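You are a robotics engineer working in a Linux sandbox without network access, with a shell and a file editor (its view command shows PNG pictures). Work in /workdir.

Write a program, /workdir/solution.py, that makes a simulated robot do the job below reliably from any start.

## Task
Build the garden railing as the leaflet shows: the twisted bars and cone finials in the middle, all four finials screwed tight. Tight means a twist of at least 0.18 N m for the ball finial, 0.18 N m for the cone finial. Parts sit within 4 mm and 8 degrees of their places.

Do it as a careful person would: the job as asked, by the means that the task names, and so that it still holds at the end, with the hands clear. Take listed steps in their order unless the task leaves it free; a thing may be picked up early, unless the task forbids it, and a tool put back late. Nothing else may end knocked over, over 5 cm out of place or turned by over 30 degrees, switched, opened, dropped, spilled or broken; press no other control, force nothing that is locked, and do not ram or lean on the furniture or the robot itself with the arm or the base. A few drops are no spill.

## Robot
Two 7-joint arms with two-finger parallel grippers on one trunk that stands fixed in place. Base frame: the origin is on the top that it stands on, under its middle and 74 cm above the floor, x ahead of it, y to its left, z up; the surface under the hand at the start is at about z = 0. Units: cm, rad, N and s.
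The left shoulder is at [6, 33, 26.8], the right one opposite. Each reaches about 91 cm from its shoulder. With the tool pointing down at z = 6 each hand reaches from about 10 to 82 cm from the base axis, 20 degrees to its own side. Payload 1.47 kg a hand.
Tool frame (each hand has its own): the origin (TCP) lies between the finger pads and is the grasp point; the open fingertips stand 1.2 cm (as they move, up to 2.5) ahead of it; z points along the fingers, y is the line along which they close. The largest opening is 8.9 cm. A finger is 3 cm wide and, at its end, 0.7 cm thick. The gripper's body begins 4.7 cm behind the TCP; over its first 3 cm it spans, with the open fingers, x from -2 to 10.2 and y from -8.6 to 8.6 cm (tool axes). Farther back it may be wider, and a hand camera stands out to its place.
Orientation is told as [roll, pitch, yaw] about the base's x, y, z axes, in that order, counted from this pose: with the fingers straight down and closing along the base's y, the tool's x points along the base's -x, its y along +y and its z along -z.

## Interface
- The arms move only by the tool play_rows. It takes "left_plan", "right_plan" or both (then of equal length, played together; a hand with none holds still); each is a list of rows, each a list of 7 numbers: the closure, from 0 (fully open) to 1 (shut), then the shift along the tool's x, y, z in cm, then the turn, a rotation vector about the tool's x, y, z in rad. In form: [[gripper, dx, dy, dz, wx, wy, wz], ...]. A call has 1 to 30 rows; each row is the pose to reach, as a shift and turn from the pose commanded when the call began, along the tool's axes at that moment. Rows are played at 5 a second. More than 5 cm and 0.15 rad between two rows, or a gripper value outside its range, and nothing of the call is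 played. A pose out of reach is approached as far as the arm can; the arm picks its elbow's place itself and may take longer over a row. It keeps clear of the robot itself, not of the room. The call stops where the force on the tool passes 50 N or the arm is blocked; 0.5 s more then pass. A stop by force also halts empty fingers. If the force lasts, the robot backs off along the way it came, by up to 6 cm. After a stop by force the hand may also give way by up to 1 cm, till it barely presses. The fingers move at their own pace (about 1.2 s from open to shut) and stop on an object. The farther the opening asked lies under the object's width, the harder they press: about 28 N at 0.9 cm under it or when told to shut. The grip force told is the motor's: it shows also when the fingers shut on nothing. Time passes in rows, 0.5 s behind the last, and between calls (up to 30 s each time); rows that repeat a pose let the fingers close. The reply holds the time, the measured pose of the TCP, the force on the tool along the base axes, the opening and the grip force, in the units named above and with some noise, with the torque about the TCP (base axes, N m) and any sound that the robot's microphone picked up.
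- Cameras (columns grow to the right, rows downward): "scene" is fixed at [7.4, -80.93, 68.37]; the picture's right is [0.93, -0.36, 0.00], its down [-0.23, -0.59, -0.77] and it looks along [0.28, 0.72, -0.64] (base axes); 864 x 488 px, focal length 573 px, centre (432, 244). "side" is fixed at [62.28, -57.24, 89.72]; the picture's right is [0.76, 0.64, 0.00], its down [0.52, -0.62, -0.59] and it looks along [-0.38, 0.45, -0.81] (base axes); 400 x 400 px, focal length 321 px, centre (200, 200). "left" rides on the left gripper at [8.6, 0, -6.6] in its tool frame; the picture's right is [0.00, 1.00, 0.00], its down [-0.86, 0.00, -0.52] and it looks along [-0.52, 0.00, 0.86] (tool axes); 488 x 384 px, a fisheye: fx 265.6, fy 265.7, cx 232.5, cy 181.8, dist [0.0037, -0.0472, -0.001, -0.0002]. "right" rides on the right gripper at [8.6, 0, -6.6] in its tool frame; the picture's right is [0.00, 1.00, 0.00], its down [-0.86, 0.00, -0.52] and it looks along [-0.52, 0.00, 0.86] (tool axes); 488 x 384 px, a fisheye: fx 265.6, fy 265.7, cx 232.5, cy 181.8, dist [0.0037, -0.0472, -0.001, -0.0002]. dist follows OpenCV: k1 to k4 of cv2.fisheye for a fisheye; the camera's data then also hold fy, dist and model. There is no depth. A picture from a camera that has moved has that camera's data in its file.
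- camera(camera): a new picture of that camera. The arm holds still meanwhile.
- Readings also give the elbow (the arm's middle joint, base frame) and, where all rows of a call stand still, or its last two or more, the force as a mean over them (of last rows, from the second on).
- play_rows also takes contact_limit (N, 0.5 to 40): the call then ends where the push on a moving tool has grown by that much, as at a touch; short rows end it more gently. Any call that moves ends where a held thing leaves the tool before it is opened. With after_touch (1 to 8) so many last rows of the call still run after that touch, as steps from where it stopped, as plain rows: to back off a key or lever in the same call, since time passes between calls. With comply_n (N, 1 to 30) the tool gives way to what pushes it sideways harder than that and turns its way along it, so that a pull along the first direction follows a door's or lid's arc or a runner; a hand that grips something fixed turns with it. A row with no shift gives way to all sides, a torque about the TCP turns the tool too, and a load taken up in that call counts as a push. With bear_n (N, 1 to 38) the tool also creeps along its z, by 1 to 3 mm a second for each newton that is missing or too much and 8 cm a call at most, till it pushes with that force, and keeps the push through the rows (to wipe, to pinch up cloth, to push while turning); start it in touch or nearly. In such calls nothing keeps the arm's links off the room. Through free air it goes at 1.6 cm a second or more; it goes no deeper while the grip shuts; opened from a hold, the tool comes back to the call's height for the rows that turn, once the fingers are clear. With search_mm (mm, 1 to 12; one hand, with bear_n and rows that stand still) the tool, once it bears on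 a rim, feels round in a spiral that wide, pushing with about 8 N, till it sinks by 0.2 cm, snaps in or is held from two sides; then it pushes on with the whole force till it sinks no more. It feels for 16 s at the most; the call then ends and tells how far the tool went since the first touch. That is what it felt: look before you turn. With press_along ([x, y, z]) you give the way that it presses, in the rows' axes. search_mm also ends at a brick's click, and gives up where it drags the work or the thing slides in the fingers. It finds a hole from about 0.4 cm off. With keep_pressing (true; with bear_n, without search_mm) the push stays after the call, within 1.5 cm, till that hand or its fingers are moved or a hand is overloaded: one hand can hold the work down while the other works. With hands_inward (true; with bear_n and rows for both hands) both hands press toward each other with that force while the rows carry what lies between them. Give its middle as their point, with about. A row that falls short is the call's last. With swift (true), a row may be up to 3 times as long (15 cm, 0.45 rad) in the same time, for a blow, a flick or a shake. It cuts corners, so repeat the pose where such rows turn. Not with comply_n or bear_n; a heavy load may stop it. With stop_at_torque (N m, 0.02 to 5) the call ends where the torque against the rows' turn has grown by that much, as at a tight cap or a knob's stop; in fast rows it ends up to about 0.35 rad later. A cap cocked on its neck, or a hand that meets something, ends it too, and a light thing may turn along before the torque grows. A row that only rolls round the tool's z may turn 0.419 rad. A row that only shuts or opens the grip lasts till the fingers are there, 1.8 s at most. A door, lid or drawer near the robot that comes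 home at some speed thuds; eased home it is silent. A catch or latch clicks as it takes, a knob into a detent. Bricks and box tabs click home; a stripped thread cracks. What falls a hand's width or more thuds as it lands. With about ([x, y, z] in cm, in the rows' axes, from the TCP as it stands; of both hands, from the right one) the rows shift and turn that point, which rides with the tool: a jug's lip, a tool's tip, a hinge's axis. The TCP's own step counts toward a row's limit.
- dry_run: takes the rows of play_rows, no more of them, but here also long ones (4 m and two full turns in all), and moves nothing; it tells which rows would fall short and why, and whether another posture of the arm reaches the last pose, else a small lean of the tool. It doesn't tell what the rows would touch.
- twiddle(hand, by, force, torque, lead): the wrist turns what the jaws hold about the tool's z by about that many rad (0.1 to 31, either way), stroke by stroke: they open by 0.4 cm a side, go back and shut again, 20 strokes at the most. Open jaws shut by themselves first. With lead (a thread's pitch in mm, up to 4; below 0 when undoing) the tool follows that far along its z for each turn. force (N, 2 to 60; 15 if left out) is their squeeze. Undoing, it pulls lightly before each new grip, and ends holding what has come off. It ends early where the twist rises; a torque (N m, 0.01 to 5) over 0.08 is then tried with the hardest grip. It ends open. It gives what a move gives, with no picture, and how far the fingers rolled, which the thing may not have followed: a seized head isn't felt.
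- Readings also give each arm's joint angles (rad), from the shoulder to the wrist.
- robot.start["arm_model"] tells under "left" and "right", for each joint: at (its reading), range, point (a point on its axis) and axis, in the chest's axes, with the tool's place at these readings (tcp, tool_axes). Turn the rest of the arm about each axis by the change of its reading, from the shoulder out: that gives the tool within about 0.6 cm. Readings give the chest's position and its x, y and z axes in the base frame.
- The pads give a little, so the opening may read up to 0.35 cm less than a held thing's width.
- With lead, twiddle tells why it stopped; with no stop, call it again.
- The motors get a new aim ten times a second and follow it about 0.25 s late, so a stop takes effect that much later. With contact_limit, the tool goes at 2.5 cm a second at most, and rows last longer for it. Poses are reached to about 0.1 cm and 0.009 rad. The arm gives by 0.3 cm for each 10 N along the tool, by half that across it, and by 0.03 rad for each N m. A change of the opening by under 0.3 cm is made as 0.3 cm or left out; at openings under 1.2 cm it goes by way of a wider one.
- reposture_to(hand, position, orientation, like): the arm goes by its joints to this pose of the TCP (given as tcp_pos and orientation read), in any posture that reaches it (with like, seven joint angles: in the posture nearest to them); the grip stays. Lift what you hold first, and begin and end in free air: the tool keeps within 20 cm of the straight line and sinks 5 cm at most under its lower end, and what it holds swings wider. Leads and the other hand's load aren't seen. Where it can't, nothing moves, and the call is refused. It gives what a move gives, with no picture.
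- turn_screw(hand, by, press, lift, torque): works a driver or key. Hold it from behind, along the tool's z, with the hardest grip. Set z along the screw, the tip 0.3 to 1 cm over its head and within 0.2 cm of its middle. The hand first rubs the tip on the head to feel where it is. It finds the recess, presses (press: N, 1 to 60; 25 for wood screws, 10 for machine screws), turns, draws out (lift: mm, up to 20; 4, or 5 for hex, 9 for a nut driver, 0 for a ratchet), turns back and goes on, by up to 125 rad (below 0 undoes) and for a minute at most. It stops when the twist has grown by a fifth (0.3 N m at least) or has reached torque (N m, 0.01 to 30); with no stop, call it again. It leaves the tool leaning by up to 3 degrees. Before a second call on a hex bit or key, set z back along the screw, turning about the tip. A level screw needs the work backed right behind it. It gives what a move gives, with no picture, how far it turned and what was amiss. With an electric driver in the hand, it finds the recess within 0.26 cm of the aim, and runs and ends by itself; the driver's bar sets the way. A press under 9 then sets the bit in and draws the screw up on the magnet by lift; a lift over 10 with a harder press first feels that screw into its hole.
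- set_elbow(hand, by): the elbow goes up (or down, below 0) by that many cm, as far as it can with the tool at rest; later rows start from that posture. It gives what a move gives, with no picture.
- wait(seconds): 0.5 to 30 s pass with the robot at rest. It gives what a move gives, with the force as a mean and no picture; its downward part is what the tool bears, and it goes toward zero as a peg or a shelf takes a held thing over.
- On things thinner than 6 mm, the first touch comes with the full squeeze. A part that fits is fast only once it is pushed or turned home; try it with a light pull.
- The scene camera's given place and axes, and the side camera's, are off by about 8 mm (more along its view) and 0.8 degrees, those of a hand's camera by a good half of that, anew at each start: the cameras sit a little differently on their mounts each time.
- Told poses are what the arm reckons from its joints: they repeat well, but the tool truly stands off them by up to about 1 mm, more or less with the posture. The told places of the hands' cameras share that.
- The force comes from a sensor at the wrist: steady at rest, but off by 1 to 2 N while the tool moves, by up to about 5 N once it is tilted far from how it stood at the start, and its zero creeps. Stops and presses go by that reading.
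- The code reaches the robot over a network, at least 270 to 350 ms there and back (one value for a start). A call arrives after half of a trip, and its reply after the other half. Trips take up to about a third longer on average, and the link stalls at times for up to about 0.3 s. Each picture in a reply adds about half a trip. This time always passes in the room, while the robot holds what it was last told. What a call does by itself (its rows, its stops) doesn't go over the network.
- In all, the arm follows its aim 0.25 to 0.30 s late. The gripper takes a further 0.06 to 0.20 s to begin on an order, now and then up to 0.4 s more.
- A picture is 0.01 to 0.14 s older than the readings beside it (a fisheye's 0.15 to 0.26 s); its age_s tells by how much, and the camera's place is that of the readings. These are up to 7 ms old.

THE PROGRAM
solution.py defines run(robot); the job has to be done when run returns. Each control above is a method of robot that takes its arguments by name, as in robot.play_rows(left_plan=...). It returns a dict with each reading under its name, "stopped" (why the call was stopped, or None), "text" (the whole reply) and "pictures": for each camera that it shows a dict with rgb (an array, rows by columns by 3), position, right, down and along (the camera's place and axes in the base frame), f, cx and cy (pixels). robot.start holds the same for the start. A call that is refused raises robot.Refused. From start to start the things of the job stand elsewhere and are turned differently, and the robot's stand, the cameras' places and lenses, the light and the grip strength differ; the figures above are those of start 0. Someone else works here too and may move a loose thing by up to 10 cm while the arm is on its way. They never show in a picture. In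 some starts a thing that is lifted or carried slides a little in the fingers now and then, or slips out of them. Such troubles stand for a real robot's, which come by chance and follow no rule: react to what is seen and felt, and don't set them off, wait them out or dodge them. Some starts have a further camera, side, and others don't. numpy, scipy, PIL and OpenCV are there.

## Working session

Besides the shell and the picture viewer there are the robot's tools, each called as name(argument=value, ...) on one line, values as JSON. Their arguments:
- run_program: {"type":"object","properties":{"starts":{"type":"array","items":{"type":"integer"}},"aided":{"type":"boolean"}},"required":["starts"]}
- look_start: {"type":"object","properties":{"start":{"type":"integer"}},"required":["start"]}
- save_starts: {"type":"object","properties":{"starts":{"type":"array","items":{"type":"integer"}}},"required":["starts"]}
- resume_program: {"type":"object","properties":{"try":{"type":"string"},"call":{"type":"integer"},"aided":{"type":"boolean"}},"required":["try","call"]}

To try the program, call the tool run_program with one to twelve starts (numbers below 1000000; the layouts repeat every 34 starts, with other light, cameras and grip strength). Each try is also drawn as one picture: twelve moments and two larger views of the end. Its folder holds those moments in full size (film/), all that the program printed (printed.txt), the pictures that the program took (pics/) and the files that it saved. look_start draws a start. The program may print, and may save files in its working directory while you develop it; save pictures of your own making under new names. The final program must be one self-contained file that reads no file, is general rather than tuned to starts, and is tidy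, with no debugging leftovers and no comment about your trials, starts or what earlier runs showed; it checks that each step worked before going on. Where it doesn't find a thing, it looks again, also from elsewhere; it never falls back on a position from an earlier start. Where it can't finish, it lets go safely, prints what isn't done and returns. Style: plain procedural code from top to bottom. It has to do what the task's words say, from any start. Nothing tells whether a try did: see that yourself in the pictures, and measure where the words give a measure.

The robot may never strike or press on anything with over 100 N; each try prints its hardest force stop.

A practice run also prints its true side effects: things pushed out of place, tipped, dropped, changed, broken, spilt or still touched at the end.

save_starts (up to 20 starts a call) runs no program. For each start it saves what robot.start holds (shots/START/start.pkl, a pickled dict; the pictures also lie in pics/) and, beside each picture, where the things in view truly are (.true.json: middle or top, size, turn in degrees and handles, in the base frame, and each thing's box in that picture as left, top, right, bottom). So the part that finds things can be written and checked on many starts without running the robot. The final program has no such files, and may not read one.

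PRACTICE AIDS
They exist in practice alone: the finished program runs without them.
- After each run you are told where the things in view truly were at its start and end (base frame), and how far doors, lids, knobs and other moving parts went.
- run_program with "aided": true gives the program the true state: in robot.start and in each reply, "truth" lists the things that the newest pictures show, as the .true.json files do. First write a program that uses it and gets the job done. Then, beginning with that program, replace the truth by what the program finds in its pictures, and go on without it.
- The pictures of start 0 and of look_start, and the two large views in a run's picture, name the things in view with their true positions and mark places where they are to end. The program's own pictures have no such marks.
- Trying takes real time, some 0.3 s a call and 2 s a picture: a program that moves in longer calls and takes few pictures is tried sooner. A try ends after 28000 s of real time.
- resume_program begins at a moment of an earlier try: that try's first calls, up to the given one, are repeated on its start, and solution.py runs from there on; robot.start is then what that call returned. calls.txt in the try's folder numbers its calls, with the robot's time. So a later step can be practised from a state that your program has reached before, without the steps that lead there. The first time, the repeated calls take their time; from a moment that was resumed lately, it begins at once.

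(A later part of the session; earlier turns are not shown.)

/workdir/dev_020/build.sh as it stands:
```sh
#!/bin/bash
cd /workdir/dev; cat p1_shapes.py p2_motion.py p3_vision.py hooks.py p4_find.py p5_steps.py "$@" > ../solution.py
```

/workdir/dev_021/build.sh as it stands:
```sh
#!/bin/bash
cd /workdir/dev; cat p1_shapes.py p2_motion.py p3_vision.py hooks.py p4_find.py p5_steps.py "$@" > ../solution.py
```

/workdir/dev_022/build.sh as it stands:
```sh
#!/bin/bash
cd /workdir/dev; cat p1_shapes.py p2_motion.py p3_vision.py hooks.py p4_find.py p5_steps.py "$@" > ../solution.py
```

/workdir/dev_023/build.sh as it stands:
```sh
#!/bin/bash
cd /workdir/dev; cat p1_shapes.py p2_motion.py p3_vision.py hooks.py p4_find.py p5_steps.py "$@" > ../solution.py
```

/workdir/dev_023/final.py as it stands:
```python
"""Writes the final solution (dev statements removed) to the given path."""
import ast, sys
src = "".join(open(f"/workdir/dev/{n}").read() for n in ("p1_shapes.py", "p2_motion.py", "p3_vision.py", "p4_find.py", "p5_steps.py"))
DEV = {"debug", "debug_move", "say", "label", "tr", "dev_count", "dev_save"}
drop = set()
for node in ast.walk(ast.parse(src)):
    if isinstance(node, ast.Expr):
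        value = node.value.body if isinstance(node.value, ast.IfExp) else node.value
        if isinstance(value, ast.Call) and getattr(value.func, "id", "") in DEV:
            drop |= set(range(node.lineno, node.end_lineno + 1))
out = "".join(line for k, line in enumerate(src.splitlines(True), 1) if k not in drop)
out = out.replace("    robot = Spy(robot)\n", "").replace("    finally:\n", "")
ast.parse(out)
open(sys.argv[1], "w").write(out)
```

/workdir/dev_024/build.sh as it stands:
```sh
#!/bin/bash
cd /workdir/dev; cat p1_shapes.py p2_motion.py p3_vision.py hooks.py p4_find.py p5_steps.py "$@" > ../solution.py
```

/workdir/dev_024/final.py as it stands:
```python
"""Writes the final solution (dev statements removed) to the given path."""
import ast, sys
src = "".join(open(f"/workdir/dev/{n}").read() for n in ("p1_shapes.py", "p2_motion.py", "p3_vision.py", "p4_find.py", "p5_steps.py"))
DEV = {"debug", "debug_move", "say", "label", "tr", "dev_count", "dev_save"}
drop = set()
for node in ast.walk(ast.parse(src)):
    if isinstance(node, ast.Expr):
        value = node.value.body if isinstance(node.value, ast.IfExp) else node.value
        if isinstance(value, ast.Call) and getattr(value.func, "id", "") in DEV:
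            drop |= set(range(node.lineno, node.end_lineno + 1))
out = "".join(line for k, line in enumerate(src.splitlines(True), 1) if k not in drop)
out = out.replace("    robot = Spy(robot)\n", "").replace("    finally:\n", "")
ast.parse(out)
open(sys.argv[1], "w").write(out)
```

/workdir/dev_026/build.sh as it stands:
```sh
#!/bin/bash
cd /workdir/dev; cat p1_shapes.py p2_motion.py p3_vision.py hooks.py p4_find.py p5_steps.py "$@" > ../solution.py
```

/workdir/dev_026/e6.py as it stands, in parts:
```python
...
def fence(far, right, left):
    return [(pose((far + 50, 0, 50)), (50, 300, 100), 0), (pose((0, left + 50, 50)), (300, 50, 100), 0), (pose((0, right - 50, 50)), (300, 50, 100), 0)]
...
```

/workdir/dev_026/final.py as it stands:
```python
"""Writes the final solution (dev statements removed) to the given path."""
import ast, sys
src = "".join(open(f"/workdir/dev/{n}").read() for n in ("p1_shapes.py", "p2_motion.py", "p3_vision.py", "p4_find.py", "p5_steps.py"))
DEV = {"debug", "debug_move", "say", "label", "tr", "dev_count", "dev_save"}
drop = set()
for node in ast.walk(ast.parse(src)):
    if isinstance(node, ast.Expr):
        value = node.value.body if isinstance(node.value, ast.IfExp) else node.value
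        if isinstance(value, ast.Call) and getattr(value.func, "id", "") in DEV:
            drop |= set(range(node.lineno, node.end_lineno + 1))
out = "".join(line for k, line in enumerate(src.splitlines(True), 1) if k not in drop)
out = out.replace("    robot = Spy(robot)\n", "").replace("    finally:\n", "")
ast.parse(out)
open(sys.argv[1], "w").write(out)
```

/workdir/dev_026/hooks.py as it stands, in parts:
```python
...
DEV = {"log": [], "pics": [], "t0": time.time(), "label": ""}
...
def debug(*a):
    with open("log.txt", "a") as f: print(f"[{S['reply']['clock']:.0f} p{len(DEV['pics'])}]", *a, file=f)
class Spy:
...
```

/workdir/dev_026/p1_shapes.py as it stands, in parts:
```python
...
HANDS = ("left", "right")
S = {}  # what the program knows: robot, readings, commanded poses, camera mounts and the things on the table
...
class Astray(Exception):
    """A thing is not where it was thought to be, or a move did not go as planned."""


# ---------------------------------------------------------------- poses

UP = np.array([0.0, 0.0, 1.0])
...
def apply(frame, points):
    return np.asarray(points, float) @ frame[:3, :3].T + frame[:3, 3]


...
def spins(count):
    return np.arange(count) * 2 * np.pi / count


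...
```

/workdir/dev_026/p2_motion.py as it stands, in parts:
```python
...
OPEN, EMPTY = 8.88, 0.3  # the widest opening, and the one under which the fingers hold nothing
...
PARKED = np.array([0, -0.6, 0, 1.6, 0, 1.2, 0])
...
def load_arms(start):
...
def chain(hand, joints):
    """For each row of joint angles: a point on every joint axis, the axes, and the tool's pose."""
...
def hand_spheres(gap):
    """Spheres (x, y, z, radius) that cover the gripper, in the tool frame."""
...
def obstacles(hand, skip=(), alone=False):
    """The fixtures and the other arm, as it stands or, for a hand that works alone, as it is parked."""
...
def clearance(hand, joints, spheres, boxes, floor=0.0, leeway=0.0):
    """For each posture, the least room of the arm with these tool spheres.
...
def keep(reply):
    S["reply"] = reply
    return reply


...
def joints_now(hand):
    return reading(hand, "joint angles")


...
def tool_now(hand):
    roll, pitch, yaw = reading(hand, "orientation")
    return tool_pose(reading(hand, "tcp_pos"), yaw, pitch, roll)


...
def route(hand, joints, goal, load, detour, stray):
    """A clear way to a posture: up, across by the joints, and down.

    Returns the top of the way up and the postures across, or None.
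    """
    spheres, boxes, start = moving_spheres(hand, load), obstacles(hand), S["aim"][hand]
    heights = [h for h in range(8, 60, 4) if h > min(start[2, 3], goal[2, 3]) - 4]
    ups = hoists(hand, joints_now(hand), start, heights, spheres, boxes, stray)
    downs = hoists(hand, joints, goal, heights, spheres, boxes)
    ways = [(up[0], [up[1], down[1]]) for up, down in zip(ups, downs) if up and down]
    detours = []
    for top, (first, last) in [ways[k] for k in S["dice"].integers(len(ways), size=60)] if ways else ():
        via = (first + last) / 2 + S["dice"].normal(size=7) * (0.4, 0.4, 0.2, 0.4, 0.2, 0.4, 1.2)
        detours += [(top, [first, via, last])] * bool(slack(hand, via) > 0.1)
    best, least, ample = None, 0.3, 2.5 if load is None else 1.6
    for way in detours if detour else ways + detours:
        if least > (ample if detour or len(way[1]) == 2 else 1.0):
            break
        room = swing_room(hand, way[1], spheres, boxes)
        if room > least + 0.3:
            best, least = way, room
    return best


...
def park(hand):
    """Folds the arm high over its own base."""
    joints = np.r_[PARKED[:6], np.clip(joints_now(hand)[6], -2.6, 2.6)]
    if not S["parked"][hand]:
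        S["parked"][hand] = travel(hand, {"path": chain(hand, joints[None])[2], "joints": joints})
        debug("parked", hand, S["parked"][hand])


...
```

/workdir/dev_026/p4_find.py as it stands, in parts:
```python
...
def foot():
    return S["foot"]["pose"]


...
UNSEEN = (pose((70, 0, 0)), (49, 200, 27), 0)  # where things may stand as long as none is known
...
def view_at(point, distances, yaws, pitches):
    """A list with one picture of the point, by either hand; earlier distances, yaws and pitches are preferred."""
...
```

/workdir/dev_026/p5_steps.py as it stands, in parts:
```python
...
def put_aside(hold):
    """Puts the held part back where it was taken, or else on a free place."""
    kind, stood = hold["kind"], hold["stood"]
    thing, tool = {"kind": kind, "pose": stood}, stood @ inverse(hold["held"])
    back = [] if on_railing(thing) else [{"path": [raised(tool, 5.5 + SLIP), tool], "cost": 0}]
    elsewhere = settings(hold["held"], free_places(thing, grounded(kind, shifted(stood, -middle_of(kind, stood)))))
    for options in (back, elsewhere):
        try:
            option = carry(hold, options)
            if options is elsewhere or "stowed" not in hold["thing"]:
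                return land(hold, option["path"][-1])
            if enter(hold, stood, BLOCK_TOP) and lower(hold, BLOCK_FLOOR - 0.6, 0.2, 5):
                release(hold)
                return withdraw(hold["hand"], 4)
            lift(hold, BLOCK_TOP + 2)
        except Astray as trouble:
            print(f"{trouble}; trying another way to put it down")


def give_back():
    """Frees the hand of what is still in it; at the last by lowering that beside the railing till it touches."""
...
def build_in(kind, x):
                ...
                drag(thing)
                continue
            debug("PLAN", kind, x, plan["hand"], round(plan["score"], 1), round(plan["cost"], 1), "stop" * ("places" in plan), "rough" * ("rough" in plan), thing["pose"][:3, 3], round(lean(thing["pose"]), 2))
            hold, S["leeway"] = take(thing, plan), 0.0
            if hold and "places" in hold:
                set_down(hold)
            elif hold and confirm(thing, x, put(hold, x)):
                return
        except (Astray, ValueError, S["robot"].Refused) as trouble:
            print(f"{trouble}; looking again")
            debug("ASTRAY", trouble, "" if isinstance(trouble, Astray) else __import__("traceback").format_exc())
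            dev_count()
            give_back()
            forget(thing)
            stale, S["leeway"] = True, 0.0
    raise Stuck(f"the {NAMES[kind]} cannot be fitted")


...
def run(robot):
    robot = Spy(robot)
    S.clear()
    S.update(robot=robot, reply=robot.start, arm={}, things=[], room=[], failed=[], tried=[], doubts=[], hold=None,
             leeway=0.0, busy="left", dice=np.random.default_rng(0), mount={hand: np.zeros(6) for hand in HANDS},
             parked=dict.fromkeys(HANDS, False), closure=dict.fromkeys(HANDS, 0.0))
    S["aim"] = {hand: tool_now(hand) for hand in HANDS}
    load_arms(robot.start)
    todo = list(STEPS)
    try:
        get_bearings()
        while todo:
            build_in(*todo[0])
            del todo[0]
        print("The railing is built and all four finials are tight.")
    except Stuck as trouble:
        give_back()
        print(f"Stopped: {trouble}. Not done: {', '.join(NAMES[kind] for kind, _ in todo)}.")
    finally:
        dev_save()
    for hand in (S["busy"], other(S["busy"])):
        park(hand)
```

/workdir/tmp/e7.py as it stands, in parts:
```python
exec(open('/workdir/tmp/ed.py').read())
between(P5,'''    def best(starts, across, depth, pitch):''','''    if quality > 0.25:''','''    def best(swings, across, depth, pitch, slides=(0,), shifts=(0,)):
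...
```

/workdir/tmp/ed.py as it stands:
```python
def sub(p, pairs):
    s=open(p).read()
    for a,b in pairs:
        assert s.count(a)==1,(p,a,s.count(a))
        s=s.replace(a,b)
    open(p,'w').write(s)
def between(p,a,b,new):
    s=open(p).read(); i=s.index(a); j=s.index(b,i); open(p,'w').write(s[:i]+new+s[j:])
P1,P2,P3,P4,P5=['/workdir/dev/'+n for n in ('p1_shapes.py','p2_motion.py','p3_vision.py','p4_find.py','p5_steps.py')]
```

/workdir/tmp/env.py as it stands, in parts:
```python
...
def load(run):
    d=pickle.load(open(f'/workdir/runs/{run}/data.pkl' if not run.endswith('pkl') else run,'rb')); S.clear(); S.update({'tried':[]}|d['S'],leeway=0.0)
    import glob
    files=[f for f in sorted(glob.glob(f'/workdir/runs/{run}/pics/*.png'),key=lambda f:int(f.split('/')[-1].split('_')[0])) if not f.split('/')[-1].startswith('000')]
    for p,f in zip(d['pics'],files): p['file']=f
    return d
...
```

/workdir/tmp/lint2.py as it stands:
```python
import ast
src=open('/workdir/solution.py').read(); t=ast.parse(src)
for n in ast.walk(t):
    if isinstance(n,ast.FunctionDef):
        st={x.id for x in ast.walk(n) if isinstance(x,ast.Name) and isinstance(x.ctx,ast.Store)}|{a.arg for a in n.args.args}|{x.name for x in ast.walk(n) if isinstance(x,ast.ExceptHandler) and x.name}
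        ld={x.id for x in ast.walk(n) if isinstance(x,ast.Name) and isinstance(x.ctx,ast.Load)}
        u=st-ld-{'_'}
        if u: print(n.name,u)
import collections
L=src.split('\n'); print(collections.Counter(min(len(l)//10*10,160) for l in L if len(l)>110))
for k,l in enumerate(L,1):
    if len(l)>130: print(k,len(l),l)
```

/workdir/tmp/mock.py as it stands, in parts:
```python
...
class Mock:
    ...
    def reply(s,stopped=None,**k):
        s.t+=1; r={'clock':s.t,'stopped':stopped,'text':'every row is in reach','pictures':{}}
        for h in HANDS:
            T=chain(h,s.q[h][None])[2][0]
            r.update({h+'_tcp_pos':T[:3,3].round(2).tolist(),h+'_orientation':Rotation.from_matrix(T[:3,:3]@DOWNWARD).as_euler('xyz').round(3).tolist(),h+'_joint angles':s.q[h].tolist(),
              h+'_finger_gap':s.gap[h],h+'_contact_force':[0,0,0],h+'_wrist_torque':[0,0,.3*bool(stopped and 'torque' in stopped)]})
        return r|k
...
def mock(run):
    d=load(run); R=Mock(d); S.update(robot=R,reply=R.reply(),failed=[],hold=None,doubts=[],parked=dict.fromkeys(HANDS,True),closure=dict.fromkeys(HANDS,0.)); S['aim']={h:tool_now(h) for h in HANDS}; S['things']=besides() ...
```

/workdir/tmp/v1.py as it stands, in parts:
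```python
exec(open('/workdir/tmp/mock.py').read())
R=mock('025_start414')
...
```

```bash
cd /workdir; cat > tmp/v2.py <<'E'
import pickle,glob,numpy as np
np.set_printoptions(precision=2,suppress=True,linewidth=200)
n=0;bad=0;ref=0
for f in sorted(glob.glob('runs/0[12]*_start*/data.pkl')):
    if int(f.split('/')[1][:3])<18: continue
    try: d=pickle.load(open(f,'rb'))
    except Exception as e: continue
    prev=d['start']
    for l in d['log']:
        if l['call']=='reposture_to':
            n+=1; h=l['args']['hand']; like=np.array(l['args']['like']); q0=np.array(prev[h+'_joint angles'])
            if 'refused' in l:
                ref+=1
                if ref%6==0: print('REF',f.split('/')[1],q0,like,l['refused'][:200])
            else:
                q=np.array(l[h+'_joint angles'])
                if abs(q-like).max()>.6: bad+=1; print(f.split('/')[1],l['clock'],round(l['clock']-prev['clock'],1),q0,like,q,l['stopped'],[x[:100] for x in l['text'].split('\n') if not x.startswith(('clock','left_','right_','chest'))])
        if 'clock' in l and 'left_joint angles' in l: prev=l
print(n,bad,ref)
E
python3 tmp/v2.py | cut -c1-330 | tail -60
```

```text
018_start216 429.8 3.7 [ 1.34 -0.52  0.04  1.9   0.02  1.75  1.49] [ 1.19 -1.09  0.03  1.69 -0.26  1.82 -0.11] [ 3.03 -0.8   0.26  1.49 -1.18  2.79  0.93] None []
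REF 018_start218 [ 0.51 -0.69  0.32  2.51  1.26 -0.05  0.66] [ 0.59 -0.45  0.41  1.9   1.84  0.14  2.54] it found no way there; nothing moved
018_start220 66.3 4.9 [ 1.36 -1.18  0.02  2.86 -0.36  1.19  0.18] [ 0.98 -1.73  0.    2.87 -0.36  1.58  0.66] [-0.35 -1.16  0.15  2.6  -2.72 -1.22  2.6 ] None []
018_start220 1586.6 2.9 [ 0.4   0.2   1.16  1.12 -0.18  2.15 -0.05] [ 1.26  0.01  0.07  1.02 -0.01  2.13 -1.72] [ 0.65  0.03  0.71  1.01 -0.03  2.13 -1.71] None []
018_start221 1.5 1.5 [ 0.93 -0.34 -0.27  2.13 -0.09  1.34 -2.45] [ 0.   -0.6   0.    1.6   0.    1.2  -2.45] [ 0.66 -0.41 -0.19  1.97 -0.07  1.29 -2.45] stopped (right hand): the arm was blocked (forearm on something outside); the commanded pose is now the measured one ['the right forearm leant on something, up to 56 N', 'hardes
REF 018_start223 [-0.2  -0.04  0.73  2.03  0.37  1.9  -0.53] [-0.89  0.52  1.59  1.79  0.25  2.07 -2.19] it found no way there; nothing moved
018_start224 1997.4 5.4 [ 1.16 -0.36  0.05  1.64 -0.1   1.59  0.4 ] [ 1.41 -1.2  -0.19  1.36 -0.18  1.58 -2.59] [-0.07  0.58 -2.2   1.31 -2.35  2.78 -2.23] None []
019_start240 594.2 3.5 [ 0.72 -0.08  0.04  1.88  0.07  1.64  0.24] [-0.59 -0.   -0.    2.42  0.    0.72 -1.11] [ 0.03 -0.   -0.61  2.42  0.01  0.72 -1.12] None []
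019_start240 776.8 2.2 [ 1.32 -0.35  0.05  2.73  0.02  0.76  0.83] [ 1.02 -0.34  0.    2.34  0.    1.14  2.58] [ 1.16 -0.35  0.04  2.54  0.02  0.93  1.64] stopped (right hand): the held thing left the tool; the commanded pose is now the measured one ['heard: thud', 'stopped (right hand): the held thing left the tool; the command
REF 019_start240 [ 0.86 -0.47  0.02  2.94 -0.48  0.87 -0.86] [-0.22  0.19  0.01  2.58  0.74  1.38 -2.87] it found no way there; nothing moved
019_start242 1073.8 5.6 [ 2.18 -0.7   0.02  2.36  0.04  1.53 -2.62] [ 1.97 -1.04  0.11  1.96  0.2   1.26 -2.65] [ 1.31 -0.56  0.21  1.28 -2.51 -1.54  0.18] None []
REF 019_start245 [-0.41 -1.16  0.35  2.68  0.37  1.59  0.57] [-0.46 -1.48  0.5   2.73  0.52  1.84  1.38] it found no way there; nothing moved
019_start246 2196.2 5.0 [-0.   -0.6   0.    1.6   0.01  1.2   0.55] [ 1.48 -1.09 -0.12  1.6  -0.37  1.55 -2.28] [ 0.59 -0.94 -0.25  1.59  0.42  1.57 -2.87] None []
019_start249 73.9 4.6 [ 1.32 -1.23  0.    2.87 -0.4   1.26  0.24] [ 0.99 -1.78 -0.    2.85 -0.42  1.68  0.75] [-0.55 -1.19  0.12  2.61 -2.72 -1.26  2.51] None []
020_start260 1618.6 2.6 [ 1.06  0.48 -0.    1.82  0.08  1.4   0.11] [ 1.05  0.71 -0.26  1.62 -0.01  1.64  1.36] [ 1.08  0.44 -0.09  1.9   0.04  1.31  0.47] stopped (right hand): the held thing left the tool; the commanded pose is now the measured one ['stopped (right hand): the held thing left the tool; the commanded pose is now
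REF 020_start260 [ 0.54  0.68  0.32  0.69 -0.19  1.02  0.99] [ 0.83  1.   -0.    1.09  0.51  0.74  2.07] it found no way there; nothing moved
020_start265 1298.9 2.1 [ 0.52  0.2  -0.02  2.25 -0.1   0.71 -0.8 ] [ 0.83 -0.83  0.    2.65  0.    1.33 -0.7 ] [ 0.59 -0.23  0.04  2.41 -0.05  0.94 -0.77] stopped (right hand): the held thing left the tool; the commanded pose is now the measured one ['stopped (right hand): the held thing left the tool; the commanded pose is now
REF 020_start266 [-0.44 -0.01  0.15  1.18 -0.61  2.02 -1.62] [ 0.04  0.55 -0.64  0.74 -0.88  2.76  1.76] it found no way there; nothing moved
020_start267 84.5 4.5 [ 1.19 -0.94 -0.01  2.62 -0.4   1.2   0.17] [ 0.96 -1.71 -0.03  2.82 -0.46  1.66  0.77] [-0.59 -1.14  0.14  2.56 -2.71 -1.25  2.54] None []
020_start267 1120.1 2.2 [ 0.64  0.53  0.04  1.96  1.15  0.82 -0.48] [ 0.55  0.68 -0.    1.8   1.3   1.21 -2.42] [ 0.73  0.52 -0.02  1.94  1.11  0.79 -1.26] stopped (left hand): the held thing left the tool; the commanded pose is now the measured one ['stopped (left hand): the held thing left the tool; the commanded pose is now t
020_start268 885.5 3.6 [-0.01 -0.6   0.    1.6   0.    1.2   0.55] [ 0.93 -0.76  0.02  2.25 -0.54  0.4   1.96] [ 1.97 -0.93 -0.42  2.15 -1.41  1.02  2.42] None []
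REF 021_start285 [ 0.28 -0.72  0.65  2.46  0.31  1.59  2.79] [ 0.84 -0.24  0.    2.23  0.24  1.34 -2.31] it found no way there; nothing moved
REF 021_start285 [-0.56 -0.92  0.7   2.44  0.45  1.9   2.29] [-0.62 -0.98  0.67  2.45  0.4   2.13  2.88] it found no way there; nothing moved
REF 021_start285 [-0.2  -0.66  0.83  2.52  0.39  1.75  2.93] [ 0.33 -0.45  0.42  2.4   0.43  1.62  0.3 ] it found no way there; nothing moved
021_start293 804.1 2.1 [-1.79 -0.66  0.66  2.82  0.33  1.2  -0.42] [ 0.56 -0.59 -0.    2.5   0.17  1.48  0.58] [-1.05 -0.59  0.46  2.68  0.26  1.31 -0.09] stopped (right hand): the held thing left the tool; the commanded pose is now the measured one ['heard: thud', 'stopped (right hand): the held thing left the tool; the command
021_start293 1771.6 3.6 [-0.18 -0.09 -0.04  2.59 -0.01  0.64  0.83] [ 1.18 -0.01 -0.    1.95 -0.    1.2  -0.45] [ 0.56 -0.01  0.62  1.95  0.    1.2  -0.45] None []
021_start304 2149.9 2.0 [ 1.13  0.64  0.06  1.   -0.04  1.5  -2.48] [ 0.94 -0.66  0.    2.47  0.    1.33  1.02] [ 1.13  0.51  0.02  1.15 -0.02  1.48 -2.15] stopped (right hand): the held thing left the tool; the commanded pose is now the measured one ['heard: thud', 'stopped (right hand): the held thing left the tool; the comman
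REF 021_start305 [ 0.2   0.12  0.    2.4  -0.72  0.9  -0.83] [ 0.53  0.97 -0.51  1.36 -0.07  1.91  2.62] it found no way there; nothing moved
REF 022_start316 [0.52 0.2  0.04 2.29 0.78 0.84 0.94] [ 0.38  0.48 -0.    2.14  1.21  1.26 -2.6 ] it found no way there; nothing moved
022_start322 87.2 4.8 [ 1.37 -1.18  0.03  2.86 -0.36  1.2   0.18] [ 0.99 -1.74 -0.    2.87 -0.36  1.59  0.67] [-0.33 -1.16  0.15  2.6  -2.73 -1.22  2.61] None []
REF 022_start323 [ 1.47 -0.26 -0.41  2.47  2.13 -0.18  0.67] [ 0.97 -0.2  -0.24  2.3   1.85  0.06 -0.23] it found no way there; nothing moved
022_start325 669.7 2.6 [ 0.89  0.65  0.43  1.62 -0.32  0.93  2.48] [ 0.98 -0.05  0.    2.05 -0.    1.14  0.62] [ 0.87  0.28  0.25  1.87 -0.08  0.99  1.46] stopped (left hand): the held thing left the tool; the commanded pose is now the measured one ['heard: thud', 'stopped (left hand): the held thing left the tool; the commanded
023_start341 831.4 3.8 [ 1.15 -0.04  0.01  1.84  0.1   1.63  0.34] [-0.29 -0.02  0.    2.27  0.    0.89 -1.96] [ 0.37 -0.02 -0.67  2.27 -0.01  0.9  -1.95] None []
023_start341 1442.6 2.6 [ 0.06  0.48  1.41  0.95 -0.14  2.58 -1.14] [-0.5   0.63  1.51  1.13  0.58  2.44 -1.6 ] [ 0.12  0.29  0.3   1.03  0.93  2.73 -2.  ] None []
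REF 023_start341 [ 0.83 -0.07  0.04  2.58  0.19  1.25 -0.43] [-0.08  0.64  0.    1.74 -0.49  1.63  2.74] it found no way there; nothing moved
023_start341 2223.6 3.1 [ 0.83 -0.07  0.04  2.58  0.19  1.25 -0.43] [ 0.38  0.28  0.02  2.16 -0.15  1.44  1.16] [ 0.62 -0.08  0.01  2.54 -0.04  1.15  0.52] stopped (left hand): the held thing left the tool; the commanded pose is now the measured one ['stops so far: 1, the hardest at 57 N', 'stopped (left hand): the held thing le
REF 023_start347 [-0.41 -0.78  0.23  2.66  0.25  1.23  1.29] [-0.46 -1.48  0.5   2.73  0.52  1.84  1.38] it found no way there; nothing moved
023_start351 85.4 4.5 [ 1.24 -0.94 -0.01  2.62 -0.39  1.21  0.17] [ 1.02 -1.71 -0.03  2.82 -0.46  1.66  0.77] [-0.51 -1.14  0.14  2.56 -2.72 -1.25  2.57] None []
023_start356 75.2 4.7 [ 1.36 -1.18  0.02  2.86 -0.36  1.19  0.18] [ 0.98 -1.73  0.    2.87 -0.36  1.58  0.66] [-0.35 -1.16  0.16  2.59 -2.72 -1.22  2.6 ] None []
023_start356 82.8 3.0 [-0.56 -0.95  0.39  1.85 -1.96 -0.28  2.11] [-0.4  -1.28  0.26  1.96 -1.41  0.9   1.56] [ 0.22 -1.09  0.38  1.97 -1.84  1.46  1.53] None []
023_start356 85.9 3.1 [ 0.22 -1.09  0.38  1.97 -1.84  1.46  1.53] [ 0.4  -1.81  0.5   2.01 -0.94  0.82  1.84] [ 1.78 -0.39  0.93  2.04 -2.5   2.35  1.67] None []
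REF 023_start358 [-0.03 -0.6   0.01  1.6   0.02  1.2   2.32] [-0.07 -0.18  0.    2.45 -0.    0.87  2.31] it found no way there; nothing moved
025_start414 82.8 4.5 [ 1.2  -0.94 -0.01  2.62 -0.39  1.2   0.17] [ 0.98 -1.71 -0.03  2.82 -0.46  1.66  0.78] [-0.58 -1.14  0.14  2.56 -2.71 -1.25  2.55] None []
025_start419 90.8 4.0 [ 1.24 -0.93 -0.01  2.61 -0.39  1.2   0.17] [ 1.   -1.71 -0.03  2.82 -0.45  1.65  0.77] [-0.51 -1.13  0.14  2.56 -2.72 -1.24  2.57] None []
11924 29 94
```

```bash
cd /workdir; cat > tmp/e_27.py <<'E'
exec(open('/workdir/tmp/ed.py').read())
sub(P2,[("if h > min(start[2, 3], goal[2, 3]) - 4]","if h > min(start[2, 3], goal[2, 3], 56) - 4]")])
sub(P1,[('''    """A thing is not where it was thought to be, or a move did not go as planned."""
''','''    """A thing is not where it was thought to be, or a move did not go as planned."""


TROUBLES = (Astray, ArithmeticError, LookupError, TypeError, ValueError, cv2.error)  # these call for a new look
''')])
sub(P5,[('''        except (Astray, ValueError, S["robot"].Refused) as trouble:
            print(f"{trouble}; looking again")
            debug("ASTRAY", trouble, "" if''','''        except (*TROUBLES, S["robot"].Refused) as trouble:
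            print(f"{trouble}; looking again")
            debug("ASTRAY", trouble, "" if'''),
('''        except (Astray, ValueError, S["robot"].Refused) as trouble:
            print(f"{trouble}; looking again")
            debug("ASTRAY", trouble, __import__''','''        except (*TROUBLES, S["robot"].Refused) as trouble:
            print(f"{trouble}; looking again")
            debug("ASTRAY", trouble, __import__'''),
('''        except Astray as trouble:
            print(f"{trouble}; trying another way to put it down")''','''        except (*TROUBLES, S["robot"].Refused) as trouble:
            print(f"{trouble}; trying another way to put it down")''')])
E
python3 tmp/e_27.py
cat > dev/e12.py <<'E'


def run(robot):
    robot = Spy(robot)
    S.clear()
    S.update(robot=robot, reply=robot.start, arm={}, things=[], room=[], failed=[], tried=[], doubts=[], hold=None,
             leeway=0.0, busy="right", dice=np.random.default_rng(0), mount={hand: np.zeros(6) for hand in HANDS},
             parked={"left": True, "right": False}, closure={"left": 0.0, "right": 1 - 5.16 / OPEN})
    S["aim"] = {hand: tool_now(hand) for hand in HANDS}
    old = pickle.load(open("/workdir/runs/025_start414/data.pkl", "rb"))["S"] if "arm_model" not in robot.start else None
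    if old: S["arm"] = old["arm"]
    else: load_arms(robot.start)
    S["room"] = [UNSEEN, *fence(72, -75, 50)]
    park("right")
    print("parked", S["parked"], joints_now("right"))
    for l in DEV["log"]:
        print(l["call"], np.round(l["args"].get("like", 0), 2), l.get("right_joint angles"), l.get("stopped"), l.get("refused"))
E
dev/build.sh e12.py; python3 -c "import ast;ast.parse(open('solution.py').read())"
```

```text
(no output)
```

resume_program(try="026_start448", call=552)

```text
start 448: the program ran to its end; ended at 1194 s after 2 calls; force stops 0; side effects: none; picture: runs/028_start448/film.png
truly, at the start (base frame, cm): foot rail middle [28.5, -17.0, 2.3], turned -90.0 degrees; plain bar middle [42.0, 3.5, 10.3], turned -81.0 degrees; copper knuckle middle [14.2, -15.6, 1.5], turned 166.0 degrees; twisted bar middle [41.3, 8.4, 10.3], turned -81.0 degrees; copper knuckle middle [15.9, -51.8, 1.5], turned -156.0 degrees; twisted bar middle [42.8, -1.5, 10.3], turned -81.0 degrees; copper knuckle middle [33.8, -38.3, 1.5], turned -55.0 degrees; plain bar middle [43.6, -6.4, 10.3], turned -81.0 degrees; copper knuckle middle [16.5, -38.8, 1.5], turned 83.0 degrees; straight rail middle [39.5, -42.1, 1.6], turned -86.0 degrees; scrolled rail middle [48.3, -31.2, 2.0], turned 97.0 degrees; ball finial middle [28.4, 11.2, 2.0], turned -79.0 degrees; cone finial middle [13.2, 23.4, 1.2], turned -26.0 degrees; cone finial middle [14.0, 0.6, 1.2], turned -5.0 degrees; ball finial middle [25.4, 5.6, 1.2], turned 148.0 degrees; rail rest middle [42.6, -41.9, 0.6], turned -86.0 degrees
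truly, at the end (base frame, cm): foot rail middle [28.5, -17.0, 2.3], turned -90.0 degrees; plain bar middle [28.5, -5.0, 10.7], turned 180.0 degrees; copper knuckle middle [28.5, -12.9, 17.0], turned -165.0 degrees; twisted bar middle [28.5, -21.0, 10.7], turned 0.0 degrees; copper knuckle middle [28.4, -21.0, 17.0], turned -7.0 degrees; twisted bar middle [28.5, -13.0, 10.7], turned 0.0 degrees; copper knuckle middle [28.5, -29.1, 17.0], turned 155.0 degrees; plain bar middle [28.5, -29.1, 10.7], turned 0.0 degrees; copper knuckle middle [28.5, -4.9, 17.0], turned -161.0 degrees; straight rail middle [28.5, -17.1, 15.1], turned -90.0 degrees; scrolled rail middle [28.5, -17.1, 20.1], turned 90.0 degrees; ball finial middle [28.4, 11.2, 2.0], turned -79.0 degrees; cone finial middle [13.2, 23.4, 1.2], turned -26.0 degrees; cone finial middle [14.0, 0.6, 1.2], turned -5.0 degrees; ball finial middle [25.4, 5.6, 1.2], turned 148.0 degrees
parked {'left': True, 'right': True} [ 0.007 -0.604 -0.002  1.606 -0.005  1.194 -1.939]
reposture_to [-0.15 -0.61  0.08  1.96  1.48  0.99 -1.94] [-0.12, -0.611, 0.065, 1.965, 1.461, 0.97, -1.939] None None
reposture_to [ 0.   -0.6  -0.    1.6   0.    1.2  -1.94] [0.007, -0.604, -0.002, 1.606, -0.005, 1.194, -1.939] None None
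```

```bash
cd /workdir; cat > tmp/e_28.py <<'E'
exec(open('/workdir/tmp/ed.py').read())
sub(P5,[('''    except Stuck as trouble:
        give_back()
        print(f"Stopped''','''    except (Stuck, *TROUBLES, robot.Refused) as trouble:
        give_back()
        print(f"Stopped''')])
E
python3 tmp/e_28.py
cat > tmp/v3.py <<'E'
exec(open('/workdir/tmp/mock.py').read())
import traceback,collections
rng=np.random.default_rng(int(sys.argv[1])); t0=time.time(); C=collections.Counter()
runs=['023_start341','023_start347','023_start356','022_start322','022_start325','021_start293','021_start285']
while time.time()-t0<150:
    R=mock(runs[rng.integers(len(runs))])
    for _ in range(12):
        h=HANDS[rng.integers(2)]; lo,hi=S['arm'][h]['range'].T
        for _ in range(200):
            q=rng.uniform(lo,hi) if rng.random()<.5 else np.clip(PARKED+rng.normal(size=7)*(.8,.5,.6,.5,1.5,.7,1.5),lo,hi)
            if clearance(h,q[None],hand_spheres(OPEN),obstacles(h))[0]>0: break
        R.q[h]=q; R.cmd[h]=chain(h,q[None])[2][0]; keep(R.reply()); S['aim'][h]=tool_now(h); S['parked'][h]=False; S['failed']=[]
        try:
            if rng.random()<.7: park(h); C['park',S['parked'][h]]+=1
            else: S['busy']=h; C['view',len(view_at(apply(foot(),(4,0,18)),(22,27,33),spins(6),(-.3,0)))]+=1
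        except Exception: C['err']+=1; print(q.round(2),traceback.format_exc()[-500:])
        for h in HANDS: R.q[h]=PARKED.astype(float).copy(); R.cmd[h]=chain(h,R.q[h][None])[2][0]; S['parked'][h]=True
        keep(R.reply()); S['aim']={h:tool_now(h) for h in HANDS}
print(C)
E
(python3 tmp/v3.py 1 | tail -30) & (python3 tmp/v3.py 2 | tail -30); wait
```

```text
Counter({('park', True): 222, ('view', 1): 112, ('park', False): 13, ('view', 0): 1})
Counter({('park', True): 229, ('view', 1): 110, ('park', False): 21})
```

```bash
cd /workdir; cat tmp/raw.py; ls runs/026_start448/pics/*.png | wc -l; ls runs/026_start448/pics/*.png | xargs -n1 basename | sort -n | tail -62 | tr '\n' ' '; awk '$2>780' runs/026_start448/calls.txt | awk '{printf "%s:%s:%s ", $1,$2,substr($4,1,4)}'
```

```text
import sys,glob,cv2,numpy as np
run,sel,cols,scale=sys.argv[1],sys.argv[2],int(sys.argv[3]),float(sys.argv[4])
box=tuple(map(int,sys.argv[5].split(','))) if len(sys.argv)>5 else (0,0,488,384)
F=[f for f in sorted(glob.glob(f'/workdir/runs/{run}/pics/*.png'),key=lambda f:int(f.split('/')[-1].split('_')[0])) if '/000_' not in f]
ims=[]
for i in eval(f'list(np.r_[{sel}])'):
    im=cv2.imread(F[i-1])[box[1]:box[3],box[0]:box[2]]; im=np.uint8(255*(im/255.)**.8)
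    im=cv2.resize(im,None,fx=scale,fy=scale,interpolation=cv2.INTER_AREA if scale<1 else cv2.INTER_CUBIC)
    cv2.putText(im,F[i-1].split('/')[-1][:-4],(3,14),0,.5,(0,0,255),1); ims.append(im)
while len(ims)%cols: ims.append(ims[0]*0)
cv2.imwrite('/workdir/tmp/a.png',np.vstack([np.hstack(ims[k:k+cols]) for k in range(0,len(ims),cols)]))
119
293_right.png 296_right.png 302_right.png 308_right.png 314_right.png 316_right.png 328_right.png 331_right.png 342_right.png 350_right.png 352_right.png 362_right.png 365_right.png 375_right.png 381_right.png 383_right.png 395_right.png 398_right.png 407_right.png 414_right.png 416_right.png 426_right.png 429_right.png 439_right.png 444_right.png 446_right.png 455_right.png 457_right.png 459_right.png 461_right.png 464_left.png 466_left.png 468_left.png 470_left.png 472_left.png 477_right.png 482_right.png 484_right.png 492_right.png 494_right.png 496_right.png 498_right.png 502_left.png 504_left.png 506_left.png 508_left.png 510_left.png 514_right.png 521_right.png 524_right.png 539_right.png 541_right.png 546_right.png 548_right.png 564_right.png 566_right.png 571_right.png 573_right.png 585_right.png 588_right.png 594_right.png 599_right.png 365:780.8:play 366:783.6:repo 367:785.1:play 368:785.4:dry_ 369:786.5:play 370:786.9:came 371:789.9:play 372:790.3:came 373:792.4:play 374:794.1:play 375:795.8:play 376:798.0:play 377:800.2:play 378:803.1:repo 379:803.4:dry_ 380:804.5:play 381:805.9:wait 382:806.3:came 383:809.7:play 384:811.1:wait 385:811.4:came 386:813.1:play 387:814.4:play 388:816.7:play 389:820.3:play 390:825.6:play 391:827.1:play 392:829.0:play 393:831.0:repo 394:831.4:came 395:834.5:play 396:837.1:repo 397:837.5:dry_ 398:838.6:play 399:838.9:came 400:842.1:play 401:842.6:came 402:844.8:play 403:846.1:play 404:847.3:play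 405:848.8:play 406:850.2:play 407:860.3:play 408:865.7:repo 409:866.1:came 410:868.8:repo 411:869.2:came 412:872.4:repo 413:872.8:came 414:876.1:repo 415:876.5:came 416:878.7:repo 417:883.7:repo 418:884.0:came 419:886.9:repo 420:887.2:came 421:890.4:repo 422:890.8:came 423:894.2:repo 424:894.6:came 425:901.7:repo 426:902.1:came 427:904.3:repo 428:906.4:repo 429:911.0:repo 430:911.3:came 431:915.8:play 432:917.8:repo 433:918.2:dry_ 434:919.3:play 435:919.7:came 436:922.8:play 437:923.1:came 438:925.2:play 439:926.6:play 440:927.8:play 441:929.3:play 442:930.5:play 443:940.6:play 444:942.7:repo 445:943.1:came 446:945.9:repo 447:946.3:came 448:949.6:repo 449:950.1:came 450:953.5:repo 451:953.9:came 452:956.0:repo 453:960.2:repo 454:960.5:came 455:963.4:repo 456:963.8:came 457:967.0:repo 458:967.4:came 459:970.9:repo 460:971.2:came 461:978.8:repo 462:979.2:came 463:981.5:repo 464:984.2:repo 465:988.7:repo 466:989.1:came 467:996.6:play 468:997.9:play 469:1002.7:repo 470:1004.0:play 471:1004.4:dry_ 472:1005.5:play 473:1005.9:came 474:1009.0:play 475:1009.4:came 476:1011.5:play 477:1013.4:play 478:1015.1:play 479:1017.2:play 480:1019.0:play 481:1023.9:repo 482:1025.7:play 483:1026.0:dry_ 484:1029.2:play 485:1032.6:play 486:1034.3:play 487:1036.0:play 488:1037.3:play 489:1042.9:repo 490:1043.3:came 491:1048.2:repo 492:1048.5:came 493:1054.0:play 494:1057.0:repo 495:1057.3:dry_ 496:1058.4:play 497:1058.7:came 498:1061.9:play 499:1062.3:came 500:1064.4:play 501:1066.4:play 502:1068.1:play 503:1070.2:play 504:1073.6:repo 505:1074.9:play 506:1075.3:dry_ 507:1078.4:play 508:1081.4:play 509:1082.5:play 510:1084.2:play 511:1085.8:play 512:1087.2:play 513:1092.1:repo 514:1092.5:came 515:1097.5:repo 516:1097.9:came 517:1100.6:play 518:1104.0:repo 519:1104.3:dry_ 520:1105.4:play 521:1105.8:came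 522:1108.9:play 523:1109.3:came 524:1111.4:play 525:1113.1:play 526:1115.1:play 527:1117.2:play 528:1119.0:play 529:1121.9:repo 530:1124.8:repo 531:1125.2:dry_ 532:1126.3:play 533:1127.8:wait 534:1128.2:came 535:1131.7:play 536:1133.0:wait 537:1133.4:came 538:1136.0:play 539:1138.9:play 540:1141.1:play 541:1145.1:play 542:1146.4:wait 543:1146.9:came 544:1149.9:play 545:1151.4:play 546:1153.1:play 547:1156.0:repo 548:1156.4:came 549:1176.8:play 550:1181.3:repo 551:1184.9:repo 552:1189.4:repo 
```

```bash
cd /workdir; python3 tmp/raw.py 026_start448 "83,84,94,95,96,97,106,107,108,109,110,111" 4 0.8
```

```text
(no output)
```

View /workdir/tmp/a.png

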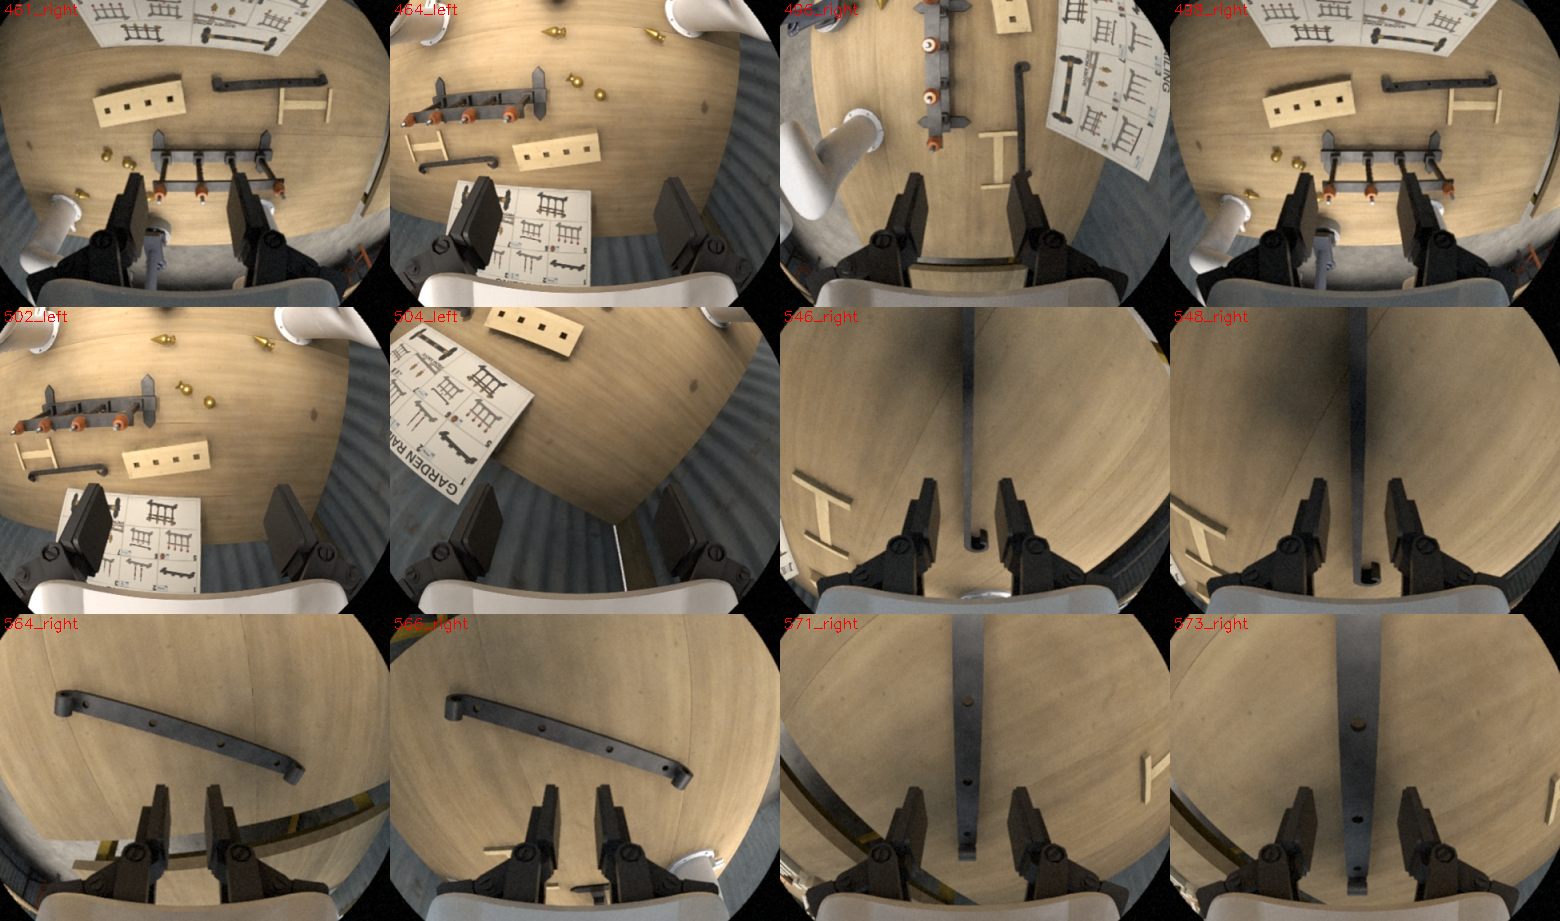

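```bash
cd /workdir; python3 dev/final.py solution.py; rm -rf dev_029; cp -r dev dev_029; cp solution.py dev_029/solution_final.py; python3 tmp/lint.py -v; python3 tmp/lint2.py; grep -n "debug\|say(\|label(\|Spy\|dev_\|open(\|truth\|pickle" solution.py; diff dev_026/solution_final.py solution.py; tail -62 solution.py
```

```text
unused [] longest 120 lines 2635
Counter({110: 136, 120: 9})
25a26,28
> TROUBLES = (Astray, ArithmeticError, LookupError, TypeError, ValueError, cv2.error)  # these call for a new look
> 
> 
594c597
<     heights = [h for h in range(8, 60, 4) if h > min(start[2, 3], goal[2, 3]) - 4]
---
>     heights = [h for h in range(8, 60, 4) if h > min(start[2, 3], goal[2, 3], 56) - 4]
2122c2125
<         except Astray as trouble:
---
>         except (*TROUBLES, S["robot"].Refused) as trouble:
2597c2600
<         except (Astray, ValueError, S["robot"].Refused) as trouble:
---
>         except (*TROUBLES, S["robot"].Refused) as trouble:
2609c2612
<         except (Astray, ValueError, S["robot"].Refused) as trouble:
---
>         except (*TROUBLES, S["robot"].Refused) as trouble:
2628c2631
<     except Stuck as trouble:
---
>     except (Stuck, *TROUBLES, robot.Refused) as trouble:

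# ---------------------------------------------------------------- the job

def build_in(kind, x):
    """Does one step of the leaflet, looking the table over again whenever something has gone astray."""
    stale, S["failed"], S["tried"] = False, [], []
    for _ in range(30):
        thing = None
        try:
            if stale or not loose(kind):
                survey(kind)
                stale = False
            if not loose(kind):
                raise Stuck(f"no loose {NAMES[kind]} is found")
            for S["leeway"] in (0.0, 1.0):
                thing, plan = plan_step(kind, x)
                if plan:
                    break
            if plan is None:
                drag(thing)
                continue
            hold, S["leeway"] = take(thing, plan), 0.0
            if hold and "places" in hold:
                set_down(hold)
            elif hold and confirm(thing, x, put(hold, x)):
                return
        except (*TROUBLES, S["robot"].Refused) as trouble:
            print(f"{trouble}; looking again")
            give_back()
            forget(thing)
            stale, S["leeway"] = True, 0.0
    raise Stuck(f"the {NAMES[kind]} cannot be fitted")


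def get_bearings():
    for _ in range(3):
        try:
            return first_survey()
        except (*TROUBLES, S["robot"].Refused) as trouble:
            print(f"{trouble}; looking again")
    raise Stuck("the foot rail is not found")


def run(robot):
    S.clear()
    S.update(robot=robot, reply=robot.start, arm={}, things=[], room=[], failed=[], tried=[], doubts=[], hold=None,
             leeway=0.0, busy="left", dice=np.random.default_rng(0), mount={hand: np.zeros(6) for hand in HANDS},
             parked=dict.fromkeys(HANDS, False), closure=dict.fromkeys(HANDS, 0.0))
    S["aim"] = {hand: tool_now(hand) for hand in HANDS}
    load_arms(robot.start)
    todo = list(STEPS)
    try:
        get_bearings()
        while todo:
            build_in(*todo[0])
            del todo[0]
        print("The railing is built and all four finials are tight.")
    except (Stuck, *TROUBLES, robot.Refused) as trouble:
        give_back()
        print(f"Stopped: {trouble}. Not done: {', '.join(NAMES[kind] for kind, _ in todo)}.")
    for hand in (S["busy"], other(S["busy"])):
        park(hand)
```

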